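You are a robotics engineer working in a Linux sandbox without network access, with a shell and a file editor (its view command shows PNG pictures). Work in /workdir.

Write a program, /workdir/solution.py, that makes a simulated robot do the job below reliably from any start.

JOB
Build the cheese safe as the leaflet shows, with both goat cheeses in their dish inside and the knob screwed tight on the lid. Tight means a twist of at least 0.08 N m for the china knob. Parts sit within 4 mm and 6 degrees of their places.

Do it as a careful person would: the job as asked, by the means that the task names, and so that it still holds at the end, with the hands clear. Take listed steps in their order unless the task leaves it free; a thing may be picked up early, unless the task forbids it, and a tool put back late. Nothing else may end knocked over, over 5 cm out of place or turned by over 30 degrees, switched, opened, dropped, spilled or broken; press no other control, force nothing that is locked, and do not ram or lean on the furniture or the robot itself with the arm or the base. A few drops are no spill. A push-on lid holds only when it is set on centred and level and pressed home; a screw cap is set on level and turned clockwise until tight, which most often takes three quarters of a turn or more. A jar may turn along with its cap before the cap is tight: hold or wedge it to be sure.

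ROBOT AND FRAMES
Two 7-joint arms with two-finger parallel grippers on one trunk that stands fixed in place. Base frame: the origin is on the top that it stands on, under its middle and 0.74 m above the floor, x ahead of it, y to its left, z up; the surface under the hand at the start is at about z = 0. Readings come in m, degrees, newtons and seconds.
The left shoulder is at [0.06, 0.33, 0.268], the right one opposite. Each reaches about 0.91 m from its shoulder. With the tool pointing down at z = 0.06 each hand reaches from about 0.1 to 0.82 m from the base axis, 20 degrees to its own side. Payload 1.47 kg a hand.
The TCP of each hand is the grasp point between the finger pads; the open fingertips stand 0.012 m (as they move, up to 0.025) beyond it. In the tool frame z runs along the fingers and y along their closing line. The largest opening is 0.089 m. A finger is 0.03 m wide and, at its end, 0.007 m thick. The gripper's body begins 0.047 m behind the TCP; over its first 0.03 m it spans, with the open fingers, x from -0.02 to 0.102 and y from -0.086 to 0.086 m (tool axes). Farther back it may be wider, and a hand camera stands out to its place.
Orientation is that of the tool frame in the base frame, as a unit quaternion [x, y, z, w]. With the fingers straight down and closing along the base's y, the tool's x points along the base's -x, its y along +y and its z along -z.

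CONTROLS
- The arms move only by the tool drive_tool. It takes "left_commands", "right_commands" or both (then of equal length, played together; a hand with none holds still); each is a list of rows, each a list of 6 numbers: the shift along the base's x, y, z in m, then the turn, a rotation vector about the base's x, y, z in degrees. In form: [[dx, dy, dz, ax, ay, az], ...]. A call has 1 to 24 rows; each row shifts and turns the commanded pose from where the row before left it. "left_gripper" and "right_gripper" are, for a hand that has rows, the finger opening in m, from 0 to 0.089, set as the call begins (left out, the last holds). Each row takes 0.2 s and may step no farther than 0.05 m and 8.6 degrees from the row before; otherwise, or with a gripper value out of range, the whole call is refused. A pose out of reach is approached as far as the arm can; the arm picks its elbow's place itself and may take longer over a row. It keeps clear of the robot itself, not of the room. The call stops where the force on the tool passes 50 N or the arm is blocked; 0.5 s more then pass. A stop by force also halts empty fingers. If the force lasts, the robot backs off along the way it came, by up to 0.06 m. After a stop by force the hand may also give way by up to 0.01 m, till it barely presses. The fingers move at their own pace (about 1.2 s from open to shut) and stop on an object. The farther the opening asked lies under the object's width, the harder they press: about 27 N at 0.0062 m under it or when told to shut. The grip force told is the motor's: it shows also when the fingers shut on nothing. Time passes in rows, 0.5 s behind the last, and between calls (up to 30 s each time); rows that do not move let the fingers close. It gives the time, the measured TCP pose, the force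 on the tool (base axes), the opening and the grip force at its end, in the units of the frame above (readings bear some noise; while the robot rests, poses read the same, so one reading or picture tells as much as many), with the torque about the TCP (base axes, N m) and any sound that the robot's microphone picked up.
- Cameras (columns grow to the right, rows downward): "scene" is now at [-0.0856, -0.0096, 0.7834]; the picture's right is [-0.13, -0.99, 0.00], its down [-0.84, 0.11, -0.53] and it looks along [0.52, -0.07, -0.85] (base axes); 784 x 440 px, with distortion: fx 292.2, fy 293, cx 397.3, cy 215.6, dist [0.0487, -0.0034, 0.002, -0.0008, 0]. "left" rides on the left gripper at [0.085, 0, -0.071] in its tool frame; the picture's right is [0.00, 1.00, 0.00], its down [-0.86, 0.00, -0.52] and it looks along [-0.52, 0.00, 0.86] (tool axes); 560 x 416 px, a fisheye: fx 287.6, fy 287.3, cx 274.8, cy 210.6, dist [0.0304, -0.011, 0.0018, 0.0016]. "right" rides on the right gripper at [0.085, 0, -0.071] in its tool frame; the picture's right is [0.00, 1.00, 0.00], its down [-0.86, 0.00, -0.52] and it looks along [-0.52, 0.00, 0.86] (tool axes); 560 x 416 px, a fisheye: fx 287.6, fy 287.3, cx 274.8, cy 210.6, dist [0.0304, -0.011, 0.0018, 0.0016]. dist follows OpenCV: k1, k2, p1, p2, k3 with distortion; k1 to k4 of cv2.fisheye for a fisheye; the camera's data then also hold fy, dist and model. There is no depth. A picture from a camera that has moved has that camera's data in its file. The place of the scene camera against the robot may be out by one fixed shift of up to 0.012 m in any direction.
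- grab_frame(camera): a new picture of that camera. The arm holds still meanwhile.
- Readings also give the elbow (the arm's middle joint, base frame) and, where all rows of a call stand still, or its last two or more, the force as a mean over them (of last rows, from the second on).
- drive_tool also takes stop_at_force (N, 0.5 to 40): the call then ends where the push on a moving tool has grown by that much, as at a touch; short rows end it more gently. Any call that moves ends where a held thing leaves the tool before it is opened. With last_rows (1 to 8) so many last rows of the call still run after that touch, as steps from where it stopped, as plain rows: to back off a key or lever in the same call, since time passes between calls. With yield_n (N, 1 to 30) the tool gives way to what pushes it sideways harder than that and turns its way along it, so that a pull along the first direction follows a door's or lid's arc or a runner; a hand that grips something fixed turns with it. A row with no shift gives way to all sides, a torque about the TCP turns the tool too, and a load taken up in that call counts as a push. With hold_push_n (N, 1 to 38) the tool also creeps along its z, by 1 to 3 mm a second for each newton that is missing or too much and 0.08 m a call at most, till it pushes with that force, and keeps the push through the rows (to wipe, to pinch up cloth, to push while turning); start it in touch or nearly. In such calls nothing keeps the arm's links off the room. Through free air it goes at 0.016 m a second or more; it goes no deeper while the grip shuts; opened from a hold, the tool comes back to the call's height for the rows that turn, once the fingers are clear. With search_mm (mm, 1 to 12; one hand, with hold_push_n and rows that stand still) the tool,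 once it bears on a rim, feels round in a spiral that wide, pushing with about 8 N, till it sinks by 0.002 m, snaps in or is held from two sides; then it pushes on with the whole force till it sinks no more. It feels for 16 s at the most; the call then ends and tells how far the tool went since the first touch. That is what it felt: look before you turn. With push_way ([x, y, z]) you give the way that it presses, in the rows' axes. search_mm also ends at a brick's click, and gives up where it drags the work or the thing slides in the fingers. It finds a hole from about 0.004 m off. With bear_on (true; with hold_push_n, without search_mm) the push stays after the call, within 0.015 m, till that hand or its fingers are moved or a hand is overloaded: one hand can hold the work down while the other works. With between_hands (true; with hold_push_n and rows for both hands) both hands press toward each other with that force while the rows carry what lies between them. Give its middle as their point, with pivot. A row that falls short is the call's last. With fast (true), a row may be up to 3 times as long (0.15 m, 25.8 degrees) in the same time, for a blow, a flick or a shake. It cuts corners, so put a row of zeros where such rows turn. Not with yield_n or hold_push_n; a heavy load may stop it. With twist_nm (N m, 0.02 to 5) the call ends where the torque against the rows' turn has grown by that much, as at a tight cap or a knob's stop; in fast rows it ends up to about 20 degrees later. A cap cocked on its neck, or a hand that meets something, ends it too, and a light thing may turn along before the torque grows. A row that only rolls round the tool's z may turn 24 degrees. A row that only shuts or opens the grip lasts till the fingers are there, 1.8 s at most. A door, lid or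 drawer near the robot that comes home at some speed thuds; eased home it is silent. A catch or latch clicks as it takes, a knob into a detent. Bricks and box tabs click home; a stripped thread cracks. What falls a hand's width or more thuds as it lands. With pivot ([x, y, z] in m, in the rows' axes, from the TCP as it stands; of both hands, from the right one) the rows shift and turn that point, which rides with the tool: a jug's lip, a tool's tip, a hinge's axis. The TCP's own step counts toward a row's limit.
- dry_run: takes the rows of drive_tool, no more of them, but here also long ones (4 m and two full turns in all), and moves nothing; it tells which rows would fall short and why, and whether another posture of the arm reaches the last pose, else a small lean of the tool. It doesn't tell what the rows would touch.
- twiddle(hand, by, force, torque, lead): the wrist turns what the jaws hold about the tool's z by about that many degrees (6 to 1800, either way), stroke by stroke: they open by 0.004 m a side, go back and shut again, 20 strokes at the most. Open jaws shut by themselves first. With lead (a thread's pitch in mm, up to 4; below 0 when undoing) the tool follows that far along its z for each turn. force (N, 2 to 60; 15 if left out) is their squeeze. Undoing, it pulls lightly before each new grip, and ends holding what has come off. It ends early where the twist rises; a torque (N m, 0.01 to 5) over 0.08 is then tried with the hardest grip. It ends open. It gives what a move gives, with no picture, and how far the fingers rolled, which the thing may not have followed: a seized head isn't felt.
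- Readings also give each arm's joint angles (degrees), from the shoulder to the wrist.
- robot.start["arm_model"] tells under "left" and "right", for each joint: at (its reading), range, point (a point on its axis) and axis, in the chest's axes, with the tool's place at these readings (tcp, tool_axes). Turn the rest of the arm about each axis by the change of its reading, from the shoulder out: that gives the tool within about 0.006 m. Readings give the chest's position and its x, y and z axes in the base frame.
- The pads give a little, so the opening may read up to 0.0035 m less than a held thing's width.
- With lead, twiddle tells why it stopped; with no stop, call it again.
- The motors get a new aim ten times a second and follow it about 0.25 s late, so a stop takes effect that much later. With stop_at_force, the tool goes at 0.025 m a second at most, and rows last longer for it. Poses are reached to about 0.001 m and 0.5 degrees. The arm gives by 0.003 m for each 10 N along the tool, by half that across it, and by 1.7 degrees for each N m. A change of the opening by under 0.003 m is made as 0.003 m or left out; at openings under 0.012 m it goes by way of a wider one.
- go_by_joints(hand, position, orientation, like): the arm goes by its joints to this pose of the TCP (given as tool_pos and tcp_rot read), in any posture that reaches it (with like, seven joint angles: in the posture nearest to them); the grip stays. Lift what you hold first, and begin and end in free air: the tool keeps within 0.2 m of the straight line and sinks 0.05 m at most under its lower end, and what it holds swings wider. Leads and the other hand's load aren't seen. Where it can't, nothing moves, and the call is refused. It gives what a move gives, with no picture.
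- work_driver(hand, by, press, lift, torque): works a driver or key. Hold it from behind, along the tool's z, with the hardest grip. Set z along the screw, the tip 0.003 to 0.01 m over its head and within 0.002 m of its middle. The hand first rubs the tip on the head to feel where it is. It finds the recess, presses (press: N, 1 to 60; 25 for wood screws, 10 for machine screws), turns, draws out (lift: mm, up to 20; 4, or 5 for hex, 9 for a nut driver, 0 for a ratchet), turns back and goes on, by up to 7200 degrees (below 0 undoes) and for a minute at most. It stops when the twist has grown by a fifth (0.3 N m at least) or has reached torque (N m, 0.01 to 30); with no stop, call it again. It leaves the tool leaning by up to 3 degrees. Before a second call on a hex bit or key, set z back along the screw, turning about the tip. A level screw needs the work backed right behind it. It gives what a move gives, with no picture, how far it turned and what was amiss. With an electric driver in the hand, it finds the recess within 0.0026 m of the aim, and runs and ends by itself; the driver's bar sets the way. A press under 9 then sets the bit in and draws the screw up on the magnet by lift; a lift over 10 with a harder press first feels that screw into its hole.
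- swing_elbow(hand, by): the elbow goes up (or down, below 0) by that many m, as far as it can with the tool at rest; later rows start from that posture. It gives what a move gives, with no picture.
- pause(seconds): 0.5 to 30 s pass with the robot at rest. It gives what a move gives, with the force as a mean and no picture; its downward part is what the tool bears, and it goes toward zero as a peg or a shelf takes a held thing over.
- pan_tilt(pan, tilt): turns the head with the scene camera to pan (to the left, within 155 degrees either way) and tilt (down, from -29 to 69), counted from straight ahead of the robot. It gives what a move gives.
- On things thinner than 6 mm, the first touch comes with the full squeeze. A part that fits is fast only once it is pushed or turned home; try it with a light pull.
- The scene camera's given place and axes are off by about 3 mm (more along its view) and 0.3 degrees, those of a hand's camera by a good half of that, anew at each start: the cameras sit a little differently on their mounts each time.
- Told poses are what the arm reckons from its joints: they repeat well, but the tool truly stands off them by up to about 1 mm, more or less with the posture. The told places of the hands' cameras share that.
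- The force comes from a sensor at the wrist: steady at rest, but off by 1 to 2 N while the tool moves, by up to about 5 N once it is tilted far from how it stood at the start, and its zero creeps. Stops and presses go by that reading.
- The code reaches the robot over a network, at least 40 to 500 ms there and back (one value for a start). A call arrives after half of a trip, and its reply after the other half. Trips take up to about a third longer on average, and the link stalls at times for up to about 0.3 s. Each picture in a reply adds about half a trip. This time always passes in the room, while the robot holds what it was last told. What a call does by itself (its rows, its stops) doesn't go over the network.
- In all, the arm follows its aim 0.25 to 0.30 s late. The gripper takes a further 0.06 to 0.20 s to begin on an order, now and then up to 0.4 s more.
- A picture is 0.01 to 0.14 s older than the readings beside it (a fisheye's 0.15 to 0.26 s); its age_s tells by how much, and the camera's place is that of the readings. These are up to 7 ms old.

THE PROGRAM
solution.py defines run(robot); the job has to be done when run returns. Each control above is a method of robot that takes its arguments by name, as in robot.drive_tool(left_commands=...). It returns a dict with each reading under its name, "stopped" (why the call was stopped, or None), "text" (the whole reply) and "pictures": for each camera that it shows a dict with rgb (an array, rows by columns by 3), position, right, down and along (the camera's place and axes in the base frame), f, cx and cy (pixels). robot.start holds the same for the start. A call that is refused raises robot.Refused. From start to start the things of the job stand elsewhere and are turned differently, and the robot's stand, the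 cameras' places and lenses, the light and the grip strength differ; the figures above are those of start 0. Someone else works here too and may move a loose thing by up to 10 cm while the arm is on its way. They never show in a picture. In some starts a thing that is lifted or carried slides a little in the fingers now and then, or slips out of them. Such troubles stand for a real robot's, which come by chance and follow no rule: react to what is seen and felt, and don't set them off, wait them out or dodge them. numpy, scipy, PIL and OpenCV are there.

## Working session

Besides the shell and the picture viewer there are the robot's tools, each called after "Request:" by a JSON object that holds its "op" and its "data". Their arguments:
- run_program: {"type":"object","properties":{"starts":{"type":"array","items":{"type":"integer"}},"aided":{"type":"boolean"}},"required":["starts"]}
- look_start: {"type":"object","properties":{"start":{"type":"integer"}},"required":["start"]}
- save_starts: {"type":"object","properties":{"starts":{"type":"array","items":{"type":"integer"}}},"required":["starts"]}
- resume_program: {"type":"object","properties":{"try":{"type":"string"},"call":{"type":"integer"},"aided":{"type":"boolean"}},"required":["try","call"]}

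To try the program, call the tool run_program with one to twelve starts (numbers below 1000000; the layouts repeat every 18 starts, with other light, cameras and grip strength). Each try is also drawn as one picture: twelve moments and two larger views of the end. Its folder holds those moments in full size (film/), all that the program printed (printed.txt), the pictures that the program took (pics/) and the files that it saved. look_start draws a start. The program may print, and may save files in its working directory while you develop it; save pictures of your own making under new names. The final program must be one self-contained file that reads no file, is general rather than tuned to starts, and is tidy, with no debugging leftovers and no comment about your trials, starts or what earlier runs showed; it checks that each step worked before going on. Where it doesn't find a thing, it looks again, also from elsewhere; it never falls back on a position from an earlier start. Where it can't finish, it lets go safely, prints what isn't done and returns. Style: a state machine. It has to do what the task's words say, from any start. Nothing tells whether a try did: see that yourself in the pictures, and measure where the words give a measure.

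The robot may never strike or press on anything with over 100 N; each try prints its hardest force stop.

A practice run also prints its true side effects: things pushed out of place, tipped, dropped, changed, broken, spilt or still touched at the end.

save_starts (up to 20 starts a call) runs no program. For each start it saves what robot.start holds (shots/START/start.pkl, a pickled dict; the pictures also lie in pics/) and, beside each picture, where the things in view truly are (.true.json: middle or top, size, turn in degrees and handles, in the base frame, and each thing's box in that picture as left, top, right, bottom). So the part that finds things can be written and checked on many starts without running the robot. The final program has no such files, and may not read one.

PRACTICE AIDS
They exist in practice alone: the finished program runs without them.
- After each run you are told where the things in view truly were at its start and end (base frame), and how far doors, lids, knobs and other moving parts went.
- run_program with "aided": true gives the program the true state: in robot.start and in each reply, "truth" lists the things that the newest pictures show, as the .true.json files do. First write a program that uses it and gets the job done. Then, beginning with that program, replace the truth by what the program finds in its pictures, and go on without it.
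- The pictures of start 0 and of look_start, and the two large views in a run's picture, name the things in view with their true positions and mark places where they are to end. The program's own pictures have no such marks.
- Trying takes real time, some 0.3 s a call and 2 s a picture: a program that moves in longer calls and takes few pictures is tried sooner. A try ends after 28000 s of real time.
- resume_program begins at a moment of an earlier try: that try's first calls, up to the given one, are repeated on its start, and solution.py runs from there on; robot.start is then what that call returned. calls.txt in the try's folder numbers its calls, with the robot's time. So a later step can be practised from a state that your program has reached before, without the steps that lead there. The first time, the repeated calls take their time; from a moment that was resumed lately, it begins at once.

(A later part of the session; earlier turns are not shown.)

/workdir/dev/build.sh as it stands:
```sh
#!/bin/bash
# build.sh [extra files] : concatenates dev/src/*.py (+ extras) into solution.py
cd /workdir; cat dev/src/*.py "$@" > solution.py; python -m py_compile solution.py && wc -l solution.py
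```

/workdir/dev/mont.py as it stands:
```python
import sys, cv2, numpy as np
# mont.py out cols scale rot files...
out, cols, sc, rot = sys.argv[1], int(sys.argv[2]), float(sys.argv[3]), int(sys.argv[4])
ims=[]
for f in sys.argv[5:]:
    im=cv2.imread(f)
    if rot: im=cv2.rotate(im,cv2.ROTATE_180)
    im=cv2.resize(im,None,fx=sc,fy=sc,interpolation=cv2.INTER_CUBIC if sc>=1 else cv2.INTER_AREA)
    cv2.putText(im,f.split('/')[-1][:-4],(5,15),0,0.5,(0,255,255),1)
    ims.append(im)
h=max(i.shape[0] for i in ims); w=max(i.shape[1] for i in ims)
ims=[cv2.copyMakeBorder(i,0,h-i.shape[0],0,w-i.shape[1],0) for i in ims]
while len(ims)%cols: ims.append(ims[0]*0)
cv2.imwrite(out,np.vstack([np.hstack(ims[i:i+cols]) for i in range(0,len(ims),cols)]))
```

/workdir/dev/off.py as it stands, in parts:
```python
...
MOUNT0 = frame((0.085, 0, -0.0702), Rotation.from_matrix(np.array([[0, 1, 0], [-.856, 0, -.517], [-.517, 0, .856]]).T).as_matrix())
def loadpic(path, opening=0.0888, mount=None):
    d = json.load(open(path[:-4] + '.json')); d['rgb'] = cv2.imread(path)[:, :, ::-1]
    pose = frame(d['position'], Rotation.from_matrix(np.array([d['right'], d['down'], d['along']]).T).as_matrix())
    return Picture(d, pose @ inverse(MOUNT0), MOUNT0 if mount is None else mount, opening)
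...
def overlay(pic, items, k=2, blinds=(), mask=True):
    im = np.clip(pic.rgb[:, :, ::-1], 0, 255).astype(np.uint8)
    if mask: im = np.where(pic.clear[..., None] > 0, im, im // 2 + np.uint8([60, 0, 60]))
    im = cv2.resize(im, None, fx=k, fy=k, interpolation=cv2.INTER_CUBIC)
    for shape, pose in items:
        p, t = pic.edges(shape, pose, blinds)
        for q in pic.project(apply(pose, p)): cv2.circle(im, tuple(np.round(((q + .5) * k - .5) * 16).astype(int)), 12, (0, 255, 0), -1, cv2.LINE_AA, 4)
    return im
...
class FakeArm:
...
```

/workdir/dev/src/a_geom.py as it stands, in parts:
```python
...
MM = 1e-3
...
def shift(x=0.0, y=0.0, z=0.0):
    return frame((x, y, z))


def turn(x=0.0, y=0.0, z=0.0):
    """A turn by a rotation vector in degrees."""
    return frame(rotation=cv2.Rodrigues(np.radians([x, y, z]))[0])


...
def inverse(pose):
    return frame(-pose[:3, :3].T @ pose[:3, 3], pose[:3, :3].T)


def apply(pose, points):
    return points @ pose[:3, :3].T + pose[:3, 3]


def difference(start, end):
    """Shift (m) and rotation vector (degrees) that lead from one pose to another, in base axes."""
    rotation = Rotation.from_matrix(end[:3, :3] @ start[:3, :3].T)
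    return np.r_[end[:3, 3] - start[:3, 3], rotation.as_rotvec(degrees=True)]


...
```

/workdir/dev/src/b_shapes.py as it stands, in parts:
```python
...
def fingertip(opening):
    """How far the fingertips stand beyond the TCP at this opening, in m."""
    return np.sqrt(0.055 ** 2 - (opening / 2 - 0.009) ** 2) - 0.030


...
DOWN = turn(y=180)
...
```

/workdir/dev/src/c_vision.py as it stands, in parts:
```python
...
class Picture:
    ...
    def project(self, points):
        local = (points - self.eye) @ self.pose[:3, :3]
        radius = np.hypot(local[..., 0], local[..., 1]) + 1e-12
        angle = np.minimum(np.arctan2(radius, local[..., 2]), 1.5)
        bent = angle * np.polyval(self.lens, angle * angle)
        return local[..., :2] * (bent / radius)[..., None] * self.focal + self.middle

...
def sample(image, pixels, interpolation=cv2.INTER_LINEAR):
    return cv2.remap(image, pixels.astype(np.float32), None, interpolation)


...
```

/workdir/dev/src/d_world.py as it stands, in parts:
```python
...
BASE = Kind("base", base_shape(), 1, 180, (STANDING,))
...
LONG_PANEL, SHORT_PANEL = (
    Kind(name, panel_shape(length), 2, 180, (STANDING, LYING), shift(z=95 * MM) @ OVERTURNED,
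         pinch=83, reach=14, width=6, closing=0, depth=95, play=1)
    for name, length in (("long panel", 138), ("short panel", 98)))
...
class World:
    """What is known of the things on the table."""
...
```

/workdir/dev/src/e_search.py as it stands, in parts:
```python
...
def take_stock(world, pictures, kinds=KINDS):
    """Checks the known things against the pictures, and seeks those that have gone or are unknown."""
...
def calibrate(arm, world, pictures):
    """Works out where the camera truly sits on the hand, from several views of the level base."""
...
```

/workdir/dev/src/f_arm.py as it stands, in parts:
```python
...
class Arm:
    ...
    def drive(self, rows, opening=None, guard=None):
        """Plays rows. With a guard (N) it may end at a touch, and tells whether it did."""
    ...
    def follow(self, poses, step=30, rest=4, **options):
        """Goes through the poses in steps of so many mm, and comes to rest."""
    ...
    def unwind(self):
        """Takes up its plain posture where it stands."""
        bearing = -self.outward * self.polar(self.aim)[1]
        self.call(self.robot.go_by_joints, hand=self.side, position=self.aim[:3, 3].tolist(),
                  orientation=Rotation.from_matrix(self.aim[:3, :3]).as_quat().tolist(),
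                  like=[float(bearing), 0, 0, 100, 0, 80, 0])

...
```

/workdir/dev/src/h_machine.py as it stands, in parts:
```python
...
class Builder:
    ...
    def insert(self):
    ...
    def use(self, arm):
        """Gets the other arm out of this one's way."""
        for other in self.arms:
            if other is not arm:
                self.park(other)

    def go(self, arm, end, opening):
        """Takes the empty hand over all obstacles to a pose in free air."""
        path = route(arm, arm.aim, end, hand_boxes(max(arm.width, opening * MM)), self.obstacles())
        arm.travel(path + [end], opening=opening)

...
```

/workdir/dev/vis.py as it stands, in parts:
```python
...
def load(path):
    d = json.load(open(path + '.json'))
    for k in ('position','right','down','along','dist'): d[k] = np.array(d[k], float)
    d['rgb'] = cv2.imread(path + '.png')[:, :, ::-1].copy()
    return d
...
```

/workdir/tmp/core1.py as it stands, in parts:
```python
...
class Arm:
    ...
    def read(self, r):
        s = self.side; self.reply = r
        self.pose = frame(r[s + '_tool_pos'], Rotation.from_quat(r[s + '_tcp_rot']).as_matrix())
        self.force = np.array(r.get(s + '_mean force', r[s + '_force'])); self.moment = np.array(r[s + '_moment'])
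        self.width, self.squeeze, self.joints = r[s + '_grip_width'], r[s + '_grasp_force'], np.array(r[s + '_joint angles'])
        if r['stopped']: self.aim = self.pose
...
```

```bash
cd /workdir && cut -c1-170 runs/018_start16/printed.txt | sed -n '9,70p'; grep -v '^SURVEY' runs/018_start11/printed.txt | cut -c1-150 | sed -n '230,300p'
```

```text
SURVEY t=206 base 65 [318 -66  14] t0 pNone; board 67 [345 204   4] t0 pNone; board 57 [ 352 -353    4] t0 pNone; lid 77 [ 431 -353   36] t0 pNone; long  62 [359 259  58]
JOB t=226 right dish [ 297.9 -290.2   10.8] -> place 0 pick [241.4   9.5  39.4 260.3  -0.4   0. ] put [369.2  45.7  50.8 223.4   0.    0. ]
   see dish #23 0.78 [-0.3 -0.3 -0.7  0. ]
   see dish #24 0.72 [-0.1 -0.4 -0.1  0.1]
   see dish #25 0.63 [ 0.1 -0.2  0.2 -0.1]
   load #26 0.60 [-1.8  1.1 -0.9 -0.2  0.   0. ] w 55.9 F 27.5
   load #27 0.58 [-0.  -0.  -0.1 -0.1 -0.2  0. ] w 55.9 F 27.9
   load #28 0.61 [-0.   0.   0.1 -0.1  0.1 -0. ] w 55.9 F 27.4
   see base #28 0.48 [-0.2  0.1 -0.5  0. ]
   feel try 1 touch [ 0.3 -1.1  1.  -0.2 -0.2  0.2] F [-0.3 -2.1  0.9] t 261.9
   see base #29 0.60 [-0.1  0.2 -0.3 -0. ]
   see dish #29 0.82 [ 0.1  0.6 -0.8 -0.2]
The dish is in place.
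JOB t=266 right cheese [ 297.1 -404.5   11.9] -> place 1 pick [248.5 -17.4  45.3 167.4   0.    0. ] put [349.7  42.6  63.3 166.3   0.    0. ]
   see cheese #30 0.82 [-0.1 -0.3 -0.5 -0. ]
   see cheese #31 0.81 [-0.4  0.1 -0.4  0. ]
   see cheese #32 0.78 [-0.2  0.1 -0.2 -0. ]
   load #33 0.70 [-0.7  0.7  0.  -0.  -0.4 -0. ] w 43.3 F 2.7
   load #34 0.79 [ 0.3  0.6  1.1 -0.   0.  -0. ] w 43.3 F 3.1
   load #35 0.80 [ 0.   0.1  0.  -0.   0.1 -0. ] w 43.3 F 3.2
   see dish #35 0.70 [-0.8  0.2 -0.1  0.2]
   feel try 1 touch [ 0.9 -1.7  1.2 -0.3 -0.1 -0. ] F [ 0.6 -1.   2.3] t 306.7
   see dish #36 0.64 [ 0.6  0.2 -0.2 -0.2]
   see cheese #36 0.90 [ 0.8  2.3 -0.2  0. ]
The cheese is in place.
JOB t=311 right cheese [ 201.3 -465.8   11.9] -> place 2 pick [196.  -43.9  45.3 193.9   0.    0. ] put [390.6  48.6  63.  190.3   0.    0. ]
   see cheese #37 0.78 [-0.7 -0.5 -0.4 -0. ]
   see cheese #38 0.81 [-0.6 -0.  -0.4  0. ]
   see cheese #39 0.81 [ 0.2  0.2 -0.4  0. ]
GRASP: the fingers did not shut on the cheese
SURVEY: the right hand did not get where it was sent
SURVEY t=385 base 65 [318 -66  14] t0 pNone; board 67 [345 204   4] t0 pNone; board 57 [ 352 -353    5] t0 pNone; lid 77 [ 431 -353   36] t0 pNone; long  62 [359 260  58]
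JOB t=402 right cheese [ 201.1 -466.2   11.4] -> place 2 pick [196.1 -44.   44.8 194.    0.    0. ] put [390.8  48.6  63.9 190.3   0.    0. ]
   see cheese #46 0.80 [-0.4 -0.2 -0.4 -0. ]
   see cheese #47 0.77 [-0.4  0.2 -0.3 -0. ]
   see cheese #48 0.80 [-0.1  0.  -0.1  0. ]
GRASP: the fingers did not shut on the cheese
SURVEY: the right hand did not get where it was sent
SURVEY t=474 base 65 [318 -66  14] t0 pNone; board 67 [345 204   4] t0 pNone; board 57 [ 352 -353    5] t0 pNone; lid 77 [ 431 -353   36] t0 pNone; long  62 [359 259  58]
JOB t=491 right cheese [ 201.  -466.1   11.4] -> place 2 pick [196.  -44.   44.8 194.    0.    0. ] put [390.8  48.6  63.8 190.2   0.    0. ]
   see cheese #55 0.81 [-0.4 -0.3 -0.4 -0. ]
   see cheese #56 0.75 [-0.1  0.  -0.5 -0. ]
   see cheese #57 0.79 [-0.5  0.5 -0.2  0. ]
GRASP: the fingers did not shut on the cheese
SURVEY: the right hand did not get where it was sent
SURVEY t=564 base 65 [318 -66  14] t0 pNone; board 67 [345 204   4] t0 pNone; board 57 [ 352 -353    4] t0 pNone; lid 77 [ 431 -353   36] t0 pNone; long  62 [359 260  57]
JOB t=582 right cheese [ 201.  -466.    11.6] -> place 2 pick [195.9 -44.   45.  194.    0.    0. ] put [390.9  48.6  64.  190.2   0.    0. ]
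   see cheese #64 0.82 [-0.2 -0.5 -0.5 -0. ]
   see cheese #65 0.75 [-0.4  0.4 -0.2 -0. ]
   see cheese #66 0.81 [-0.3  0.1 -0.2  0. ]
GRASP: the fingers did not shut on the cheese
SURVEY: the right hand did not get where it was sent
SURVEY t=654 base 65 [318 -66  14] t0 pNone; board 67 [345 204   4] t0 pNone; board 57 [ 352 -353    5] t0 pNone; lid 77 [ 431 -353   36] t0 pNone; long  62 [359 260  57]
JOB t=671 right cheese [ 201.  -466.    11.5] -> place 2 pick [195.9 -44.   44.9 194.    0.    0. ] put [390.9  48.6  64.  190.3   0.    0. ]
   see cheese #73 0.78 [-0.5 -0.6 -0.4 -0. ]
   see cheese #74 0.77 [-0.3  0.4 -0.3  0. ]
   see cheese #75 0.79 [ 0.2  0.1 -0.3  0. ]
GRASP: the fingers did not shut on the cheese
SURVEY: the right hand did not get where it was sent
SURVEY t=744 base 65 [318 -66  14] t0 pNone; board 67 [345 204   4] t0 pNone; board 57 [ 352 -353    4] t0 pNone; lid 77 [ 431 -353   36] t0 pNone; long  62 [359 259  57]
JOB t=761 right cheese [ 201.1 -465.8   11.5] -> place 2 pick [195.8 -43.9  45.  193.9   0.    0. ] put [390.9  48.6  63.7 190.4   0.    0. ]
   see cheese #82 0.81 [-0.4 -0.6 -0.4 -0. ]
   feel try 14 touch [-2.8  1.1 92.8  0.4 -2.2 -0.5] F [ 0.5 -1.1  2.4] t 1214.4
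   load #101 0.64 [ 0.6  0.1  0.5 -0.   0.4 -0. ] w 5.8 F 26.7
   see base #101 0.50 [-0.4 -0.3  0.1  0. ]
   feel try 15 touch [-2.5  3.3 92.7  0.4 -2.2 -0.5] F [ 0.8 -1.3  1.2] t 1229.7
   feel try 16 touch [-2.1  3.5 92.8  0.3 -2.4 -0.6] F [ 0.5 -1.2  1.9] t 1233.3
   feel try 17 touch [-2.5  2.3 92.9  0.3 -2.2 -0.6] F [ 0.6 -1.2  2.1] t 1237.1
   feel try 18 touch [-2.5  4.  92.7  0.3 -2.1 -0.6] F [ 0.5 -1.4  1.3] t 1240.7
   feel try 19 touch [-2.2  2.4 93.   0.3 -2.4 -0.6] F [ 0.5 -0.7  2.5] t 1245.7
   feel try 20 touch [-2.3  5.1 92.7  0.3 -2.2 -0.6] F [ 0.3 -1.6  2.2] t 1250.6
   feel try 21 touch [-2.4  1.2 92.7  0.2 -2.2 -0.7] F [ 0.5 -1.1  2.5] t 1255.9
   load #102 0.68 [-1.  -0.   2.4  0.   0.1 -0. ] w 5.8 F 27.1
   see base #102 0.55 [ 0.6  0.4 -0.1 -0.1]
   feel try 22 touch [-3.3  2.9 90.6  0.2 -2.3 -0.4] F [ 0.3 -1.2  2.5] t 1274.6
   feel try 23 touch [-2.9  3.8 90.5  0.2 -2.1 -0.4] F [ 0.4 -1.5  1. ] t 1278.5
   feel try 24 free [-2.9  2.4 90.6  0.2 -2.1 -0.4] F [ 0.5 -1.6  0.7] t 1282.2
   ! 1283.5 stopped in row 3 (left hand): the force on the tool changed by as much as was asked; the commanded pose now lies on the row's line, as far
   feel try 24 touch [-3.9  2.1 89.2  0.1 -1.8 -0.4] F [ 0.2 -0.9  4.1] t 1287.2
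   feel try 25 free [ 0.3  1.1 90.1  0.2 -2.4  0. ] F [ 0.7 -1.5 -0.2] t 1290.8
   ! 1292.2 stopped in row 3 (left hand): the force on the tool changed by as much as was asked; the commanded pose now lies on the row's line, as far
   feel try 25 touch [-0.5  1.1 89.3  0.1 -2.2  0. ] F [ 0.5 -0.5  4.8] t 1294.6
   feel try 26 free [ 0.8  0.1 90.2  0.1 -2.9  0. ] F [ 0.4 -1.6 -0.5] t 1298.3
   ! 1299.6 stopped in row 3 (left hand): the force on the tool changed by as much as was asked; the commanded pose now lies on the row's line, as far
   feel try 26 touch [-0.8 -1.  89.1 -0.  -2.2  0. ] F [ 0.1 -1.1  4.8] t 1303.2
   feel try 27 free [-0.4  1.8 89.2 -0.  -2.2 -0.1] F [ 0.6 -1.3 -0.4] t 1308.1
   ! 1309.4 stopped in row 3 (left hand): the force on the tool changed by as much as was asked; the commanded pose now lies on the row's line, as far
   feel try 27 touch [-0.9  1.1 87.9  0.1 -1.9 -0. ] F [ 0.6 -0.9  4.4] t 1313.1
   feel try 28 free [-0.3 -0.8 89.5  0.1 -2.4 -0.1] F [ 0.3 -1.7 -0.5] t 1315.5
   ! 1317.0 stopped in row 3 (left hand): the force on the tool changed by as much as was asked; the commanded pose now lies on the row's line, as far
   feel try 28 touch [-0.2 -1.9 87.9 -0.1 -2.3  0. ] F [ 1.  -1.   2.8] t 1318.2
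INSERT: the short panel does not go into its place
   load #103 0.54 [ 6.2 -0.1 16.2  0.1  2.1  0. ] w 5.8 F 26.2
   load #104 0.55 [ 0.7  0.1  0.  -0.1  0.3  0. ] w 5.8 F 27.5
   feel try 1 free [-0.2  0.8 -3.6 -0.1 -0.3 -0.2] F [ 0.  -1.1  0.2] t 1343.3
   see short panel #105 0.39 [-0.  -2.1  0.  -1.6]
The short panel is set down.
JOB t=1348 left short panel [350.1 223.   10.5] -> place 10 pick [309.2 -20.2 104.2 108.4   0.    0. ] put [413.5 -50.3 119.9 135.6   0.    0. ]
   see short panel #106 0.41 [-0.2 -0.2  0.  -0.8]
   see short panel #107 0.41 [-0.5 -2.2  0.   0.5]
   see short panel #108 0.37 [-0.3  0.3  0.1  0. ]
   load #109 0.48 [-2.7  0.2 -3.7  0.1 -0.4  0. ] w 5.8 F 26.5
   load #110 0.73 [-2.5 -0.4  0.3  0.2 -1.1 -0. ] w 5.8 F 26.8
   load #111 0.83 [ 1.3 -0.   5.4 -0.   2.  -0. ] w 5.8 F 27.0
   see base #111 0.48 [ 0.1 -0.5 -0.1  0.2]
   feel try 1 free [ 0.3  0.1 89.7 -0.2 -2.8 -0.2] F [ 0.3 -1.5 -0.2] t 1387.9
   feel try 1 touch [ 1.   1.4 -1.7  0.2 -0.5 -0.1] F [0.5 3.3 3.2] t 1401.9
   see base #112 0.63 [-1.3 -0.8  0.4 -0.1]
   see short panel #112 0.72 [-1.2  0.1 -0.1  0.1]
The short panel is in place.
JOB t=1407 left short panel [454.6 224.7  11.2] -> place 9 pick [408.4 -14.9 104.9 104.4   0.    0. ] put [529.1 -38.8 120.2 124.2   0.    0. ]
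   see short panel #113 0.66 [-1.8 -0.5 -0.1 -0.2]
   see short panel #114 0.59 [-0.2  1.8 -0.1  0.3]
   see short panel #115 0.55 [-0.  -0.6 -0.3  0. ]
   load #116 0.59 [-0.7  0.2  0.2  0.  -0.   0. ] w 5.8 F 27.3
   ! 1430.8 stopped in row 11 (left hand): the held thing left the tool; the commanded pose is now the measured one ['heard: thud']
CARRY: stopped in row 11 (left hand): the held thing left the tool; the commanded pose is now the measured one
CHOOSE: neither hand can get at the next part
CHOOSE: neither hand can get at the next part
CHOOSE: neither hand can get at the next part
CHOOSE: neither hand can get at the next part
CHOOSE: neither hand can get at the next part
CHOOSE: neither hand can get at the next part
CHOOSE: neither hand can get at the next part
CHOOSE: neither hand can get at the next part
Not done: short panel not in place, lid not in place, knob not in place, knob not screwed tight
```

```bash
cd /workdir && cat > tmp/nth.py <<'E'
import glob,sys,os
def nth(d,n):
    fs=[f for f in glob.glob(d+'/pics/*.png') if 'scene' not in f and '/000_' not in f]
    fs.sort(key=lambda f:int(os.path.basename(f).split('_')[0]))
    return fs[2:][n-1]
if __name__=='__main__': print(' '.join(nth(sys.argv[1],int(n)) for n in sys.argv[2:]))
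E
python tmp/nth.py runs/018_start11 70 71 73 97 98 99; python dev/mont.py tmp/m.png 3 1.0 0 $(python tmp/nth.py runs/018_start11 70 71 73 97 98 99)
```

```text
runs/018_start11/pics/376_left.png runs/018_start11/pics/380_left.png runs/018_start11/pics/385_left.png runs/018_start11/pics/704_left.png runs/018_start11/pics/706_left.png runs/018_start11/pics/708_left.png
```

View /workdir/tmp/m.png

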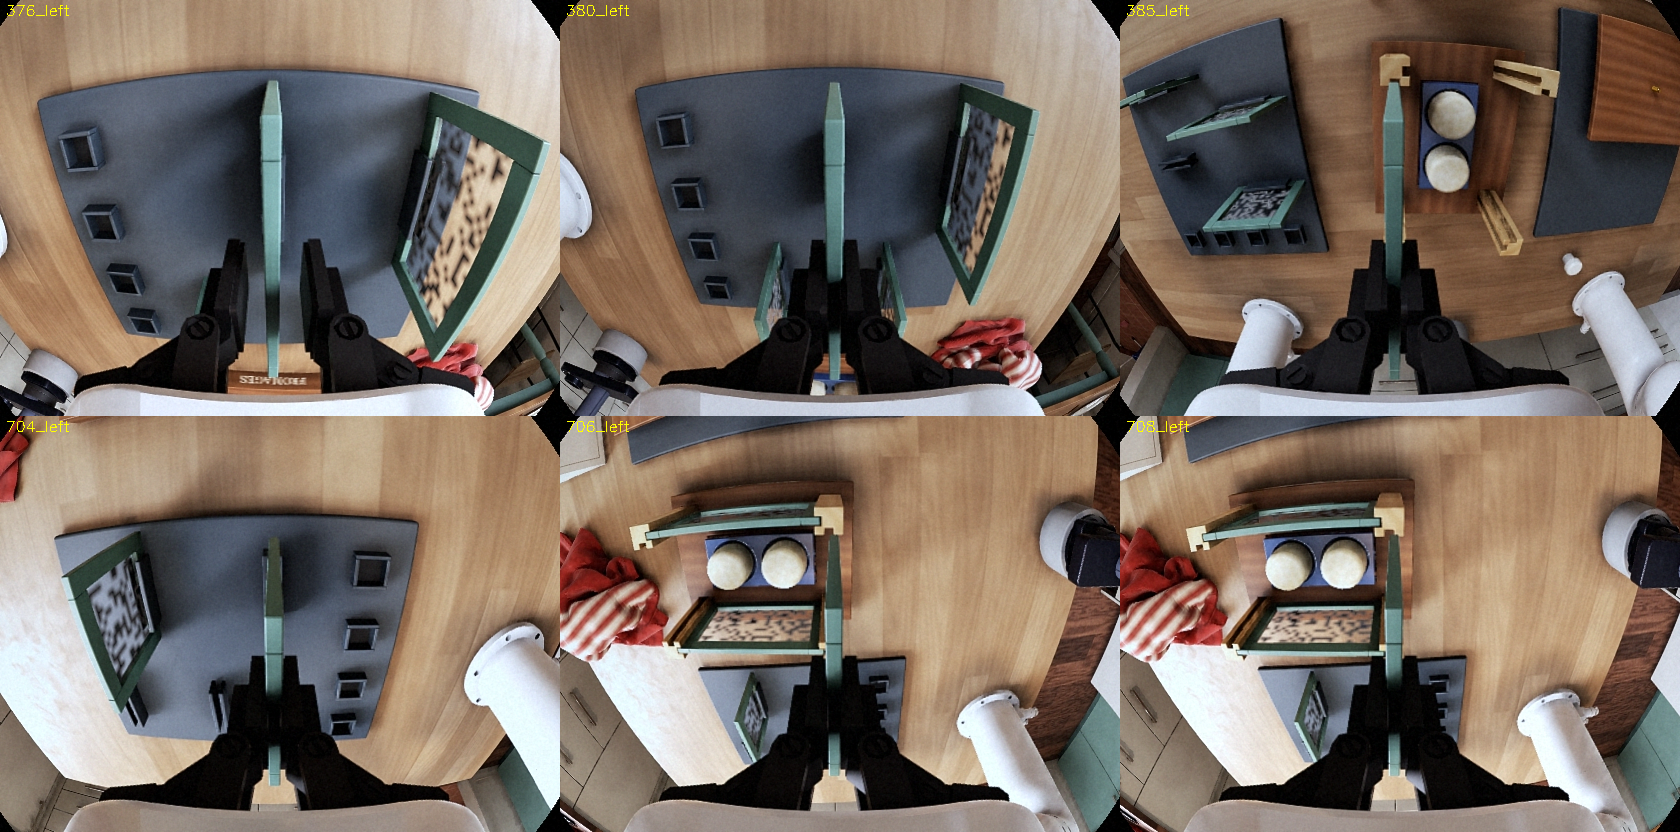

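```bash
cd /workdir && cat > tmp/p1.py <<'E'
exec(open('/workdir/dev/off.py').read())
sys.path.insert(0,'tmp'); from nth import nth
d='runs/018_start11'
def replay(d):
    pics=[loadpic(nth(d,n)) for n in range(1,13)]; w=World(); arms={}
    for side,ps in (('right',pics[:6]),('left',pics[6:])):
        take_stock(w,ps[:3],(BASE,)); arms[side]=FakeArm(); calibrate(arms[side],w,ps)
    return w,pics,arms
w,pics,arms=replay(d)
M=arms['left'].mount; print(difference(MOUNT0,M)*[1000,1000,1000,1,1,1])
pickle.dump({k:a.mount for k,a in arms.items()},open('tmp/mount18.pkl','wb'))
ims=[]
for n,kind in ((71,LONG_PANEL),(97,SHORT_PANEL),(98,SHORT_PANEL)):
    p=loadpic(nth(d,n),0.0058,M)
    grip=shift(z=kind.pinch*MM)@DOWN@shift(0,0,kind.reach*MM-fingertip(kind.width*MM))
    pose=p.tool@inverse(grip)
    im=overlay(p,[(kind.shape,pose)],k=3,mask=False)
    ims.append(im[180:1200,660:990])
    ims.append(overlay(p,[],k=3,mask=False)[180:1200,660:990])
cv2.imwrite('tmp/m.png',np.hstack(ims))
E
python tmp/p1.py
```

```text
[ 2.44  0.6  -4.18 -0.07 -0.11 -0.01]
```

View /workdir/tmp/m.png

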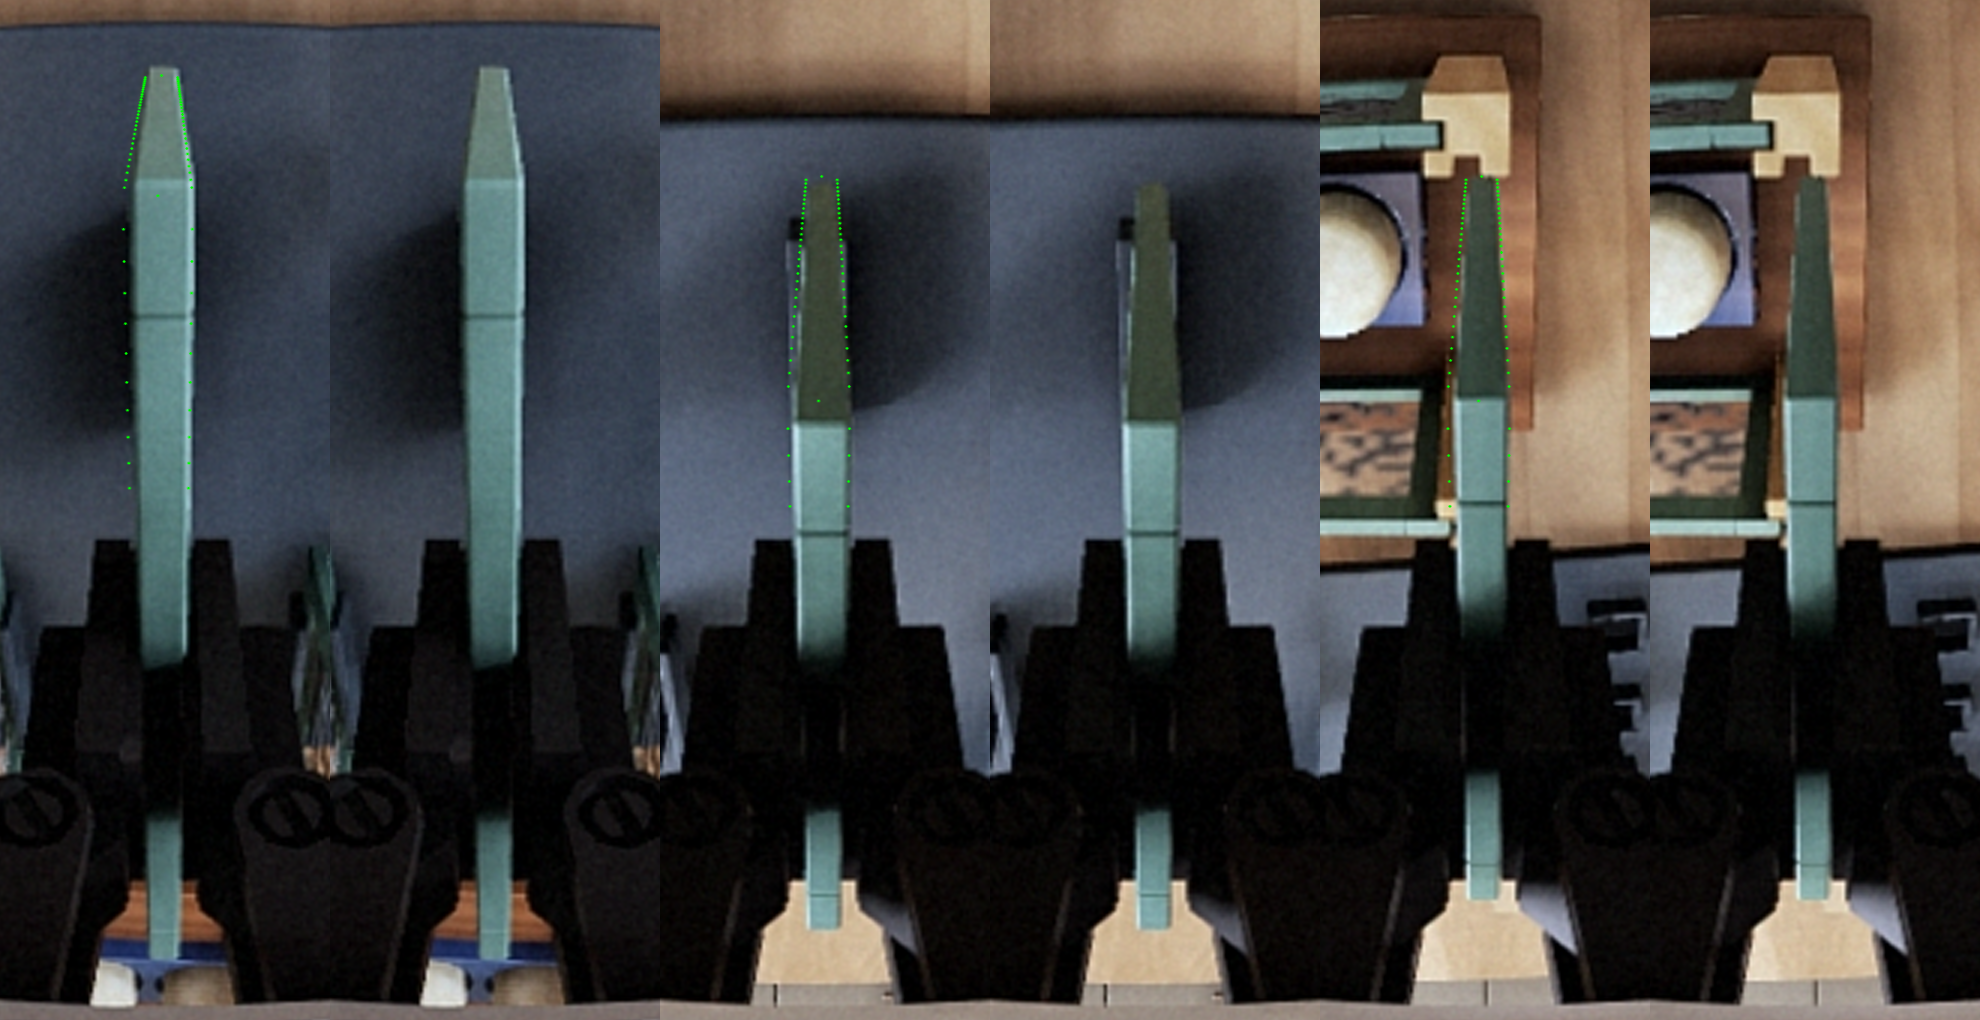

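```bash
cd /workdir && cat > tmp/p2.py <<'E'
exec(open('/workdir/dev/off.py').read())
sys.path.insert(0,'tmp'); from nth import nth
d='runs/018_start11'
M=pickle.load(open('tmp/mount18.pkl','rb'))['left']
ims=[]
for n,(x,y),L in ((70,(405.5,352.8),138),(89,(505.8,352.7),138),(96,(350.2,225.1),98),(115,(452.6,225.4),98)):
    p=loadpic(nth(d,n),0.024,M)
    # ortho picture of plane z=0.105 in tool axes
    T=p.tool.copy(); 
    xs=np.arange(90,-90,-0.125); ys=np.arange(-12,12,0.125)
    X,Y=np.meshgrid(xs,ys,indexing='ij')
    P=apply(T,np.stack([X,Y,0*X],-1)*MM); P[...,2]=0.105
    im=sample(p.rgb,p.project(P),cv2.INTER_CUBIC).clip(0,255).astype(np.uint8)[:,:,::-1].copy()
    for k in range(0,len(ys),8): im[:6,k]=255
    for k in range(0,len(xs),80): im[k,:10]=255; cv2.putText(im,'%d'%xs[k],(12,k+5),0,.4,(255,255,255))
    ims.append(im)
    i=np.argmin(abs(xs-(L/2-8))); prof=im[i-16:i+16].astype(float).mean(0)[:,1]
    g=np.gradient(prof); print(n,p.tool[2,3],'width',ys[g.argmin()]-ys[g.argmax()], ys[g.argmax()],ys[g.argmin()])
    j=int((g.argmin()+g.argmax())/2); prof=im[:,j-8:j+8].astype(float).mean(1)[:,1]; g=abs(np.gradient(prof))
    print('  steps',[xs[k] for k in range(8,len(g)-8) if g[k]==g[k-8:k+9].max() and g[k]>2])
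cv2.imwrite('tmp/m.png',np.hstack(ims))
E
python tmp/p2.py
```

```text
70 0.10621964336416279 width 5.625 -3.25 2.375
  steps [np.float64(87.375), np.float64(84.625), np.float64(83.375), np.float64(80.375), np.float64(71.25), np.float64(57.75), np.float64(9.625), np.float64(7.5), np.float64(-26.0), np.float64(-69.625), np.float64(-76.375), np.float64(-79.25), np.float64(-85.875)]
89 0.10298781432269842 width 15.0 -10.375 4.625
  steps [np.float64(86.25), np.float64(83.625), np.float64(78.875), np.float64(17.375), np.float64(-29.125), np.float64(-61.0), np.float64(-86.75)]
96 0.10279201387900862 width 0.5 -6.125 -5.625
  steps [np.float64(79.0), np.float64(75.125), np.float64(72.625), np.float64(53.625), np.float64(52.375), np.float64(49.5), np.float64(46.625), np.float64(41.25), np.float64(33.625), np.float64(-14.0), np.float64(-39.5), np.float64(-88.125)]
115 0.10461605413562258 width 5.375 -4.125 1.25
  steps [np.float64(76.125), np.float64(73.25), np.float64(70.875), np.float64(66.75), np.float64(58.0), np.float64(49.125), np.float64(36.75), np.float64(24.625), np.float64(20.625), np.float64(-10.625), np.float64(-13.5), np.float64(-37.25)]
```

View /workdir/tmp/m.png

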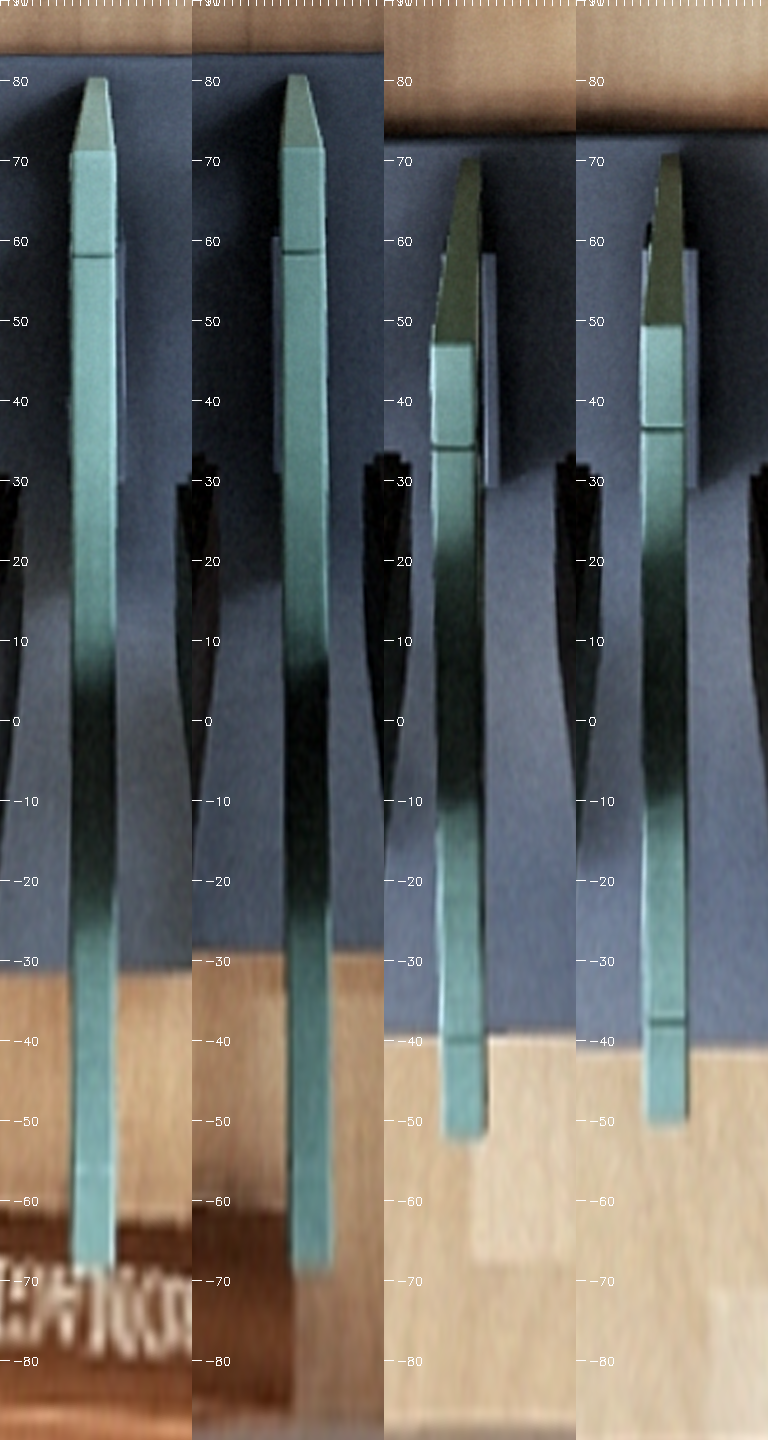

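```bash
cd /workdir
python - <<'E'
import json,glob
for f in glob.glob('/workdir/shots/0/pics/*scene.true.json'):
    for t in json.load(open(f))['things']: print({k:v for k,v in t.items() if k!='box'})
E
```

```text
{'name': 'cheese safe base', 'centre': [0.351, -0.125, 0.013], 'size': [0.196, 0.156, 0.026], 'yaw': -97.0, 'tilt': 0, 'foot_top_z': [0.0, 0.026]}
{'name': 'grooved post', 'centre': [0.275, 0.24, 0.068], 'size': [0.02, 0.02, 0.115], 'yaw': -90.0, 'tilt': 0, 'foot_top_z': [0.01, 0.125]}
{'name': 'grooved post', 'centre': [0.275, 0.18, 0.068], 'size': [0.02, 0.02, 0.115], 'yaw': 0.0, 'tilt': 0, 'foot_top_z': [0.01, 0.125]}
{'name': 'grooved post', 'centre': [0.275, 0.12, 0.068], 'size': [0.02, 0.02, 0.115], 'yaw': -90.0, 'tilt': 0, 'foot_top_z': [0.01, 0.125]}
{'name': 'grooved post', 'centre': [0.275, 0.06, 0.068], 'size': [0.02, 0.02, 0.115], 'yaw': 0.0, 'tilt': 0, 'foot_top_z': [0.01, 0.125]}
{'name': 'long gauze panel', 'centre': [0.505, 0.205, 0.057], 'size': [0.138, 0.006, 0.095], 'yaw': -90.0, 'tilt': 0, 'foot_top_z': [0.01, 0.105]}
{'name': 'long gauze panel', 'centre': [0.405, 0.205, 0.057], 'size': [0.138, 0.006, 0.095], 'yaw': -90.0, 'tilt': 0, 'foot_top_z': [0.01, 0.105]}
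{'name': 'short gauze panel', 'centre': [0.455, 0.075, 0.057], 'size': [0.098, 0.006, 0.095], 'yaw': -90.0, 'tilt': 0, 'foot_top_z': [0.01, 0.105]}
{'name': 'short gauze panel', 'centre': [0.35, 0.075, 0.057], 'size': [0.098, 0.006, 0.095], 'yaw': -90.0, 'tilt': 0, 'foot_top_z': [0.01, 0.105]}
{'name': 'blue stoneware dish', 'centre': [0.317, -0.327, 0.018], 'size': [0.116, 0.056, 0.016], 'yaw': -75.0, 'tilt': 0, 'foot_top_z': [0.01, 0.026]}
{'name': 'goat cheese', 'centre': [0.328, -0.451, 0.027], 'size': [0.044, 0.044, 0.034], 'yaw': -88.0, 'tilt': 0, 'foot_top_z': [0.01, 0.044]}
{'name': 'goat cheese', 'centre': [0.268, -0.519, 0.027], 'size': [0.044, 0.044, 0.034], 'yaw': -15.0, 'tilt': 0, 'foot_top_z': [0.01, 0.044]}
{'name': 'cheese safe lid', 'centre': [0.459, -0.394, 0.036], 'size': [0.188, 0.148, 0.028], 'yaw': -88.0, 'tilt': 0, 'foot_top_z': [0.022, 0.05]}
{'name': 'china knob', 'centre': [0.227, -0.325, 0.026], 'size': [0.03, 0.03, 0.031], 'yaw': 65.0, 'tilt': 0, 'foot_top_z': [0.01, 0.041]}
{'name': 'panel board', 'centre': [0.39, 0.15, 0.015], 'size': [0.26, 0.31, 0.03], 'yaw': -90.0, 'tilt': 0, 'foot_top_z': [0.0, 0.03]}
{'name': 'lid board', 'centre': [0.381, -0.397, 0.011], 'size': [0.26, 0.31, 0.022], 'yaw': -88.0, 'tilt': 0, 'foot_top_z': [0.0, 0.022]}
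```

```bash
cd /workdir && cat > tmp/probe1.py <<'E'

np.set_printoptions(suppress=True, linewidth=200, precision=1)
def run(robot):
    b = Builder(robot); R, L = b.arms
    S = np.array([1000]*3+[1]*3)
    def err(): return difference(L.aim, L.pose) * S
    yaw = turn(z=90)
    top = shift(0.405, 0.205, 0.2) @ turn(z=180) @ yaw @ DOWN
    L.follow([shift(0.405, 0.205, 0.25) @ turn(z=270) @ DOWN, top], opening=24)
    log = []
    def step(d):
        L.drive([np.array(d) / S, L.STILL]); log.append(err())
    for name, d, n in (('z', (0,0,-1,0,0,0), 12), ('x', (.3,0,0,0,0,0), 12), ('y', (0,-.3,0,0,0,0), 12), ('rx', (0,0,0,.15,0,0), 8)):
        log.clear()
        for _ in range(n): step(d)
        print(name); print(np.array(log).T)
    L.follow([top])
    L.follow([shift(z=-0.2+0.104) @ top], step=6); L.grip(0); print(L.width)
    L.follow([shift(z=0.25-0.104) @ L.aim], step=15)
    end = shift(0.225, 0.0, 0.25) @ turn(z=270) @ DOWN
    L.follow([end]); L.follow([shift(0.205, 0.0, 0.12) @ turn(y=-15) @ turn(z=270) @ DOWN], step=15)
    L.grip(88); L.follow([shift(0.2, 0.0, 0.22) @ turn(z=270) @ DOWN])
    r = robot.grab_frame(camera='left'); print([t for t in r['truth'] if 'long' in t['name']])
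E
dev/build.sh tmp/probe1.py
```

```text
1306 solution.py
```

Request:
{"op": "run_program", "data": {"starts": [0], "aided": true}}

```text
start 0: the program ran to its end; ended at 82 s after 58 calls; force stops 0; side effects: none; picture: runs/019_start0/film.png
truly, at the start (base frame, m): cheese safe base middle [0.351, -0.125, 0.013], turned -97.0 degrees; grooved post middle [0.275, 0.24, 0.068], turned -90.0 degrees; grooved post middle [0.275, 0.18, 0.068], turned 0.0 degrees; grooved post middle [0.275, 0.12, 0.068], turned -90.0 degrees; grooved post middle [0.275, 0.06, 0.068], turned 0.0 degrees; long gauze panel middle [0.505, 0.205, 0.057], turned -90.0 degrees; long gauze panel middle [0.405, 0.205, 0.057], turned -90.0 degrees; short gauze panel middle [0.455, 0.075, 0.057], turned -90.0 degrees; short gauze panel middle [0.35, 0.075, 0.057], turned -90.0 degrees; blue stoneware dish middle [0.317, -0.327, 0.018], turned -75.0 degrees; goat cheese middle [0.328, -0.451, 0.027], turned -88.0 degrees; goat cheese middle [0.268, -0.519, 0.027], turned -15.0 degrees; cheese safe lid middle [0.459, -0.394, 0.036], turned -88.0 degrees; china knob middle [0.227, -0.325, 0.026], turned 65.0 degrees; panel board middle [0.39, 0.15, 0.015], turned -90.0 degrees; lid board middle [0.381, -0.397, 0.011], turned -88.0 degrees
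truly, at the end (base frame, m): cheese safe base middle [0.351, -0.125, 0.013], turned -97.0 degrees; grooved post middle [0.275, 0.24, 0.068], turned -90.0 degrees; grooved post middle [0.275, 0.18, 0.068], turned 0.0 degrees; grooved post middle [0.275, 0.12, 0.068], turned -90.0 degrees; grooved post middle [0.275, 0.06, 0.068], turned 0.0 degrees; long gauze panel middle [0.505, 0.205, 0.057], turned -90.0 degrees; long gauze panel middle [0.405, 0.205, 0.057], turned -90.0 degrees; short gauze panel middle [0.455, 0.075, 0.057], turned -90.0 degrees; short gauze panel middle [0.35, 0.075, 0.057], turned -90.0 degrees; blue stoneware dish middle [0.317, -0.327, 0.018], turned -75.0 degrees; goat cheese middle [0.328, -0.451, 0.027], turned -88.0 degrees; goat cheese middle [0.268, -0.519, 0.027], turned -15.0 degrees; cheese safe lid middle [0.459, -0.394, 0.036], turned -88.0 degrees; china knob middle [0.227, -0.325, 0.026], turned 65.0 degrees; lid board middle [0.381, -0.397, 0.011], turned -88.0 degrees; panel board middle [0.39, 0.15, 0.015], turned -90.0 degrees
z
[[-0.3 -1.3 -1.1 -1.1 -1.1 -2.5 -2.5 -2.5 -2.2 -2.3 -3.2 -3.2]
 [-4.6 -4.4 -4.3 -4.3 -4.6 -5.5 -5.5 -5.5 -5.5 -5.5 -5.4 -5.4]
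 [52.9 52.8 52.6 53.7 53.3 53.  54.  55.  54.9 54.8 55.5 55.7]
 [ 0.2  0.2  0.2  0.2  0.2  0.2  0.2  0.2  0.4  0.4  0.4  0.4]
 [ 0.1  0.1  0.1  0.1  0.1  0.1  0.1  0.1  0.6  0.6  0.6  0.6]
 [ 3.   3.   3.   3.   3.   3.   3.   3.   3.5  3.5  3.5  3.5]]
x
[[-3.5 -3.8 -3.2 -3.5 -3.8 -4.1 -4.4 -4.7 -5.  -4.3 -4.6 -4.8]
 [-5.4 -5.4 -5.7 -5.7 -5.7 -5.7 -5.7 -5.7 -5.7 -5.8 -5.7 -5.5]
 [55.7 55.8 55.9 55.9 55.9 55.9 55.9 55.9 55.9 55.6 55.6 56.7]
 [ 0.4  0.4  0.4  0.4  0.4  0.4  0.4  0.4  0.4  0.4  0.4  0.4]
 [ 0.6  0.6  0.6  0.6  0.6  0.6  0.6  0.6  0.6  0.6  0.6  0.6]
 [ 3.5  3.5  3.5  3.5  3.5  3.5  3.5  3.5  3.5  3.5  3.5  3.5]]
y
[[-4.8 -4.8 -4.8 -4.8 -4.  -4.1 -4.1 -4.1 -4.3 -4.3 -4.3 -4.5]
 [-5.2 -6.1 -5.8 -5.5 -6.3 -6.  -5.7 -5.4 -5.9 -5.6 -5.2 -6.4]
 [56.7 56.6 56.6 56.6 56.6 56.5 56.5 56.5 56.4 56.4 56.4 55.3]
 [ 0.4  0.4  0.4  0.4  0.4  0.4  0.4  0.4  0.4  0.4  0.4  0.4]
 [ 0.6  0.6  0.6  0.6  0.6  0.6  0.6  0.6  0.6  0.6  0.6  0.6]
 [ 3.5  3.5  3.5  3.5  3.5  3.5  3.5  3.5  3.5  3.5  3.5  3.5]]
rx
[[-4.6 -4.4 -4.4 -4.4 -4.4 -4.4 -4.4 -4.5]
 [-6.5 -5.3 -5.4 -5.4 -5.5 -5.5 -5.5 -5.6]
 [55.3 56.3 56.3 56.3 56.3 56.3 56.3 56. ]
 [ 0.7  0.6  0.4  0.3  0.6  0.5  0.3  0.7]
 [ 0.6  0.6  0.6  0.5  0.4  0.4  0.4  0.4]
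 [ 3.5  3.5  3.5  3.5  3.5  3.5  3.5  3.5]]
0.0
[{'name': 'long gauze panel', 'centre': [0.505, 0.205, 0.057], 'size': [0.138, 0.006, 0.095], 'yaw': -90.0, 'tilt': 0, 'foot_top_z': [0.01, 0.105]}, {'name': 'long gauze panel', 'centre': [0.405, 0.205, 0.057], 'size': [0.138, 0.006, 0.095], 'yaw': -90.0, 'tilt': 0, 'foot_top_z': [0.01, 0.105]}]
```

```bash
cd /workdir && grep -n "short" runs/019_start0/calls.txt | head -3; head -8 runs/019_start0/calls.txt | cut -c1-250
python - <<'E'
s=open('/workdir/tmp/probe1.py').read()
s=s.replace("""    L.follow([shift(0.405, 0.205, 0.25) @ turn(z=270) @ DOWN, top], opening=24)""","""    top = shift(0.405, 0.205, 0.2) @ turn(z=90) @ DOWN
    b.use(L); b.go(L, shift(z=0.05) @ top, 24); L.unwind(); L.follow([top])""")
s=s.replace("turn(z=270)","turn(z=90)")
open('/workdir/tmp/probe1.py','w').write(s)
E
dev/build.sh tmp/probe1.py
```

```text
1 1.1 s pause
2 1.4 s grab_frame
3 2.7 s pause
4 2.9 s grab_frame
5 7.1 s drive_tool
6 9.0 s drive_tool
7 10.2 s drive_tool
8 11.6 s drive_tool
1307 solution.py
```

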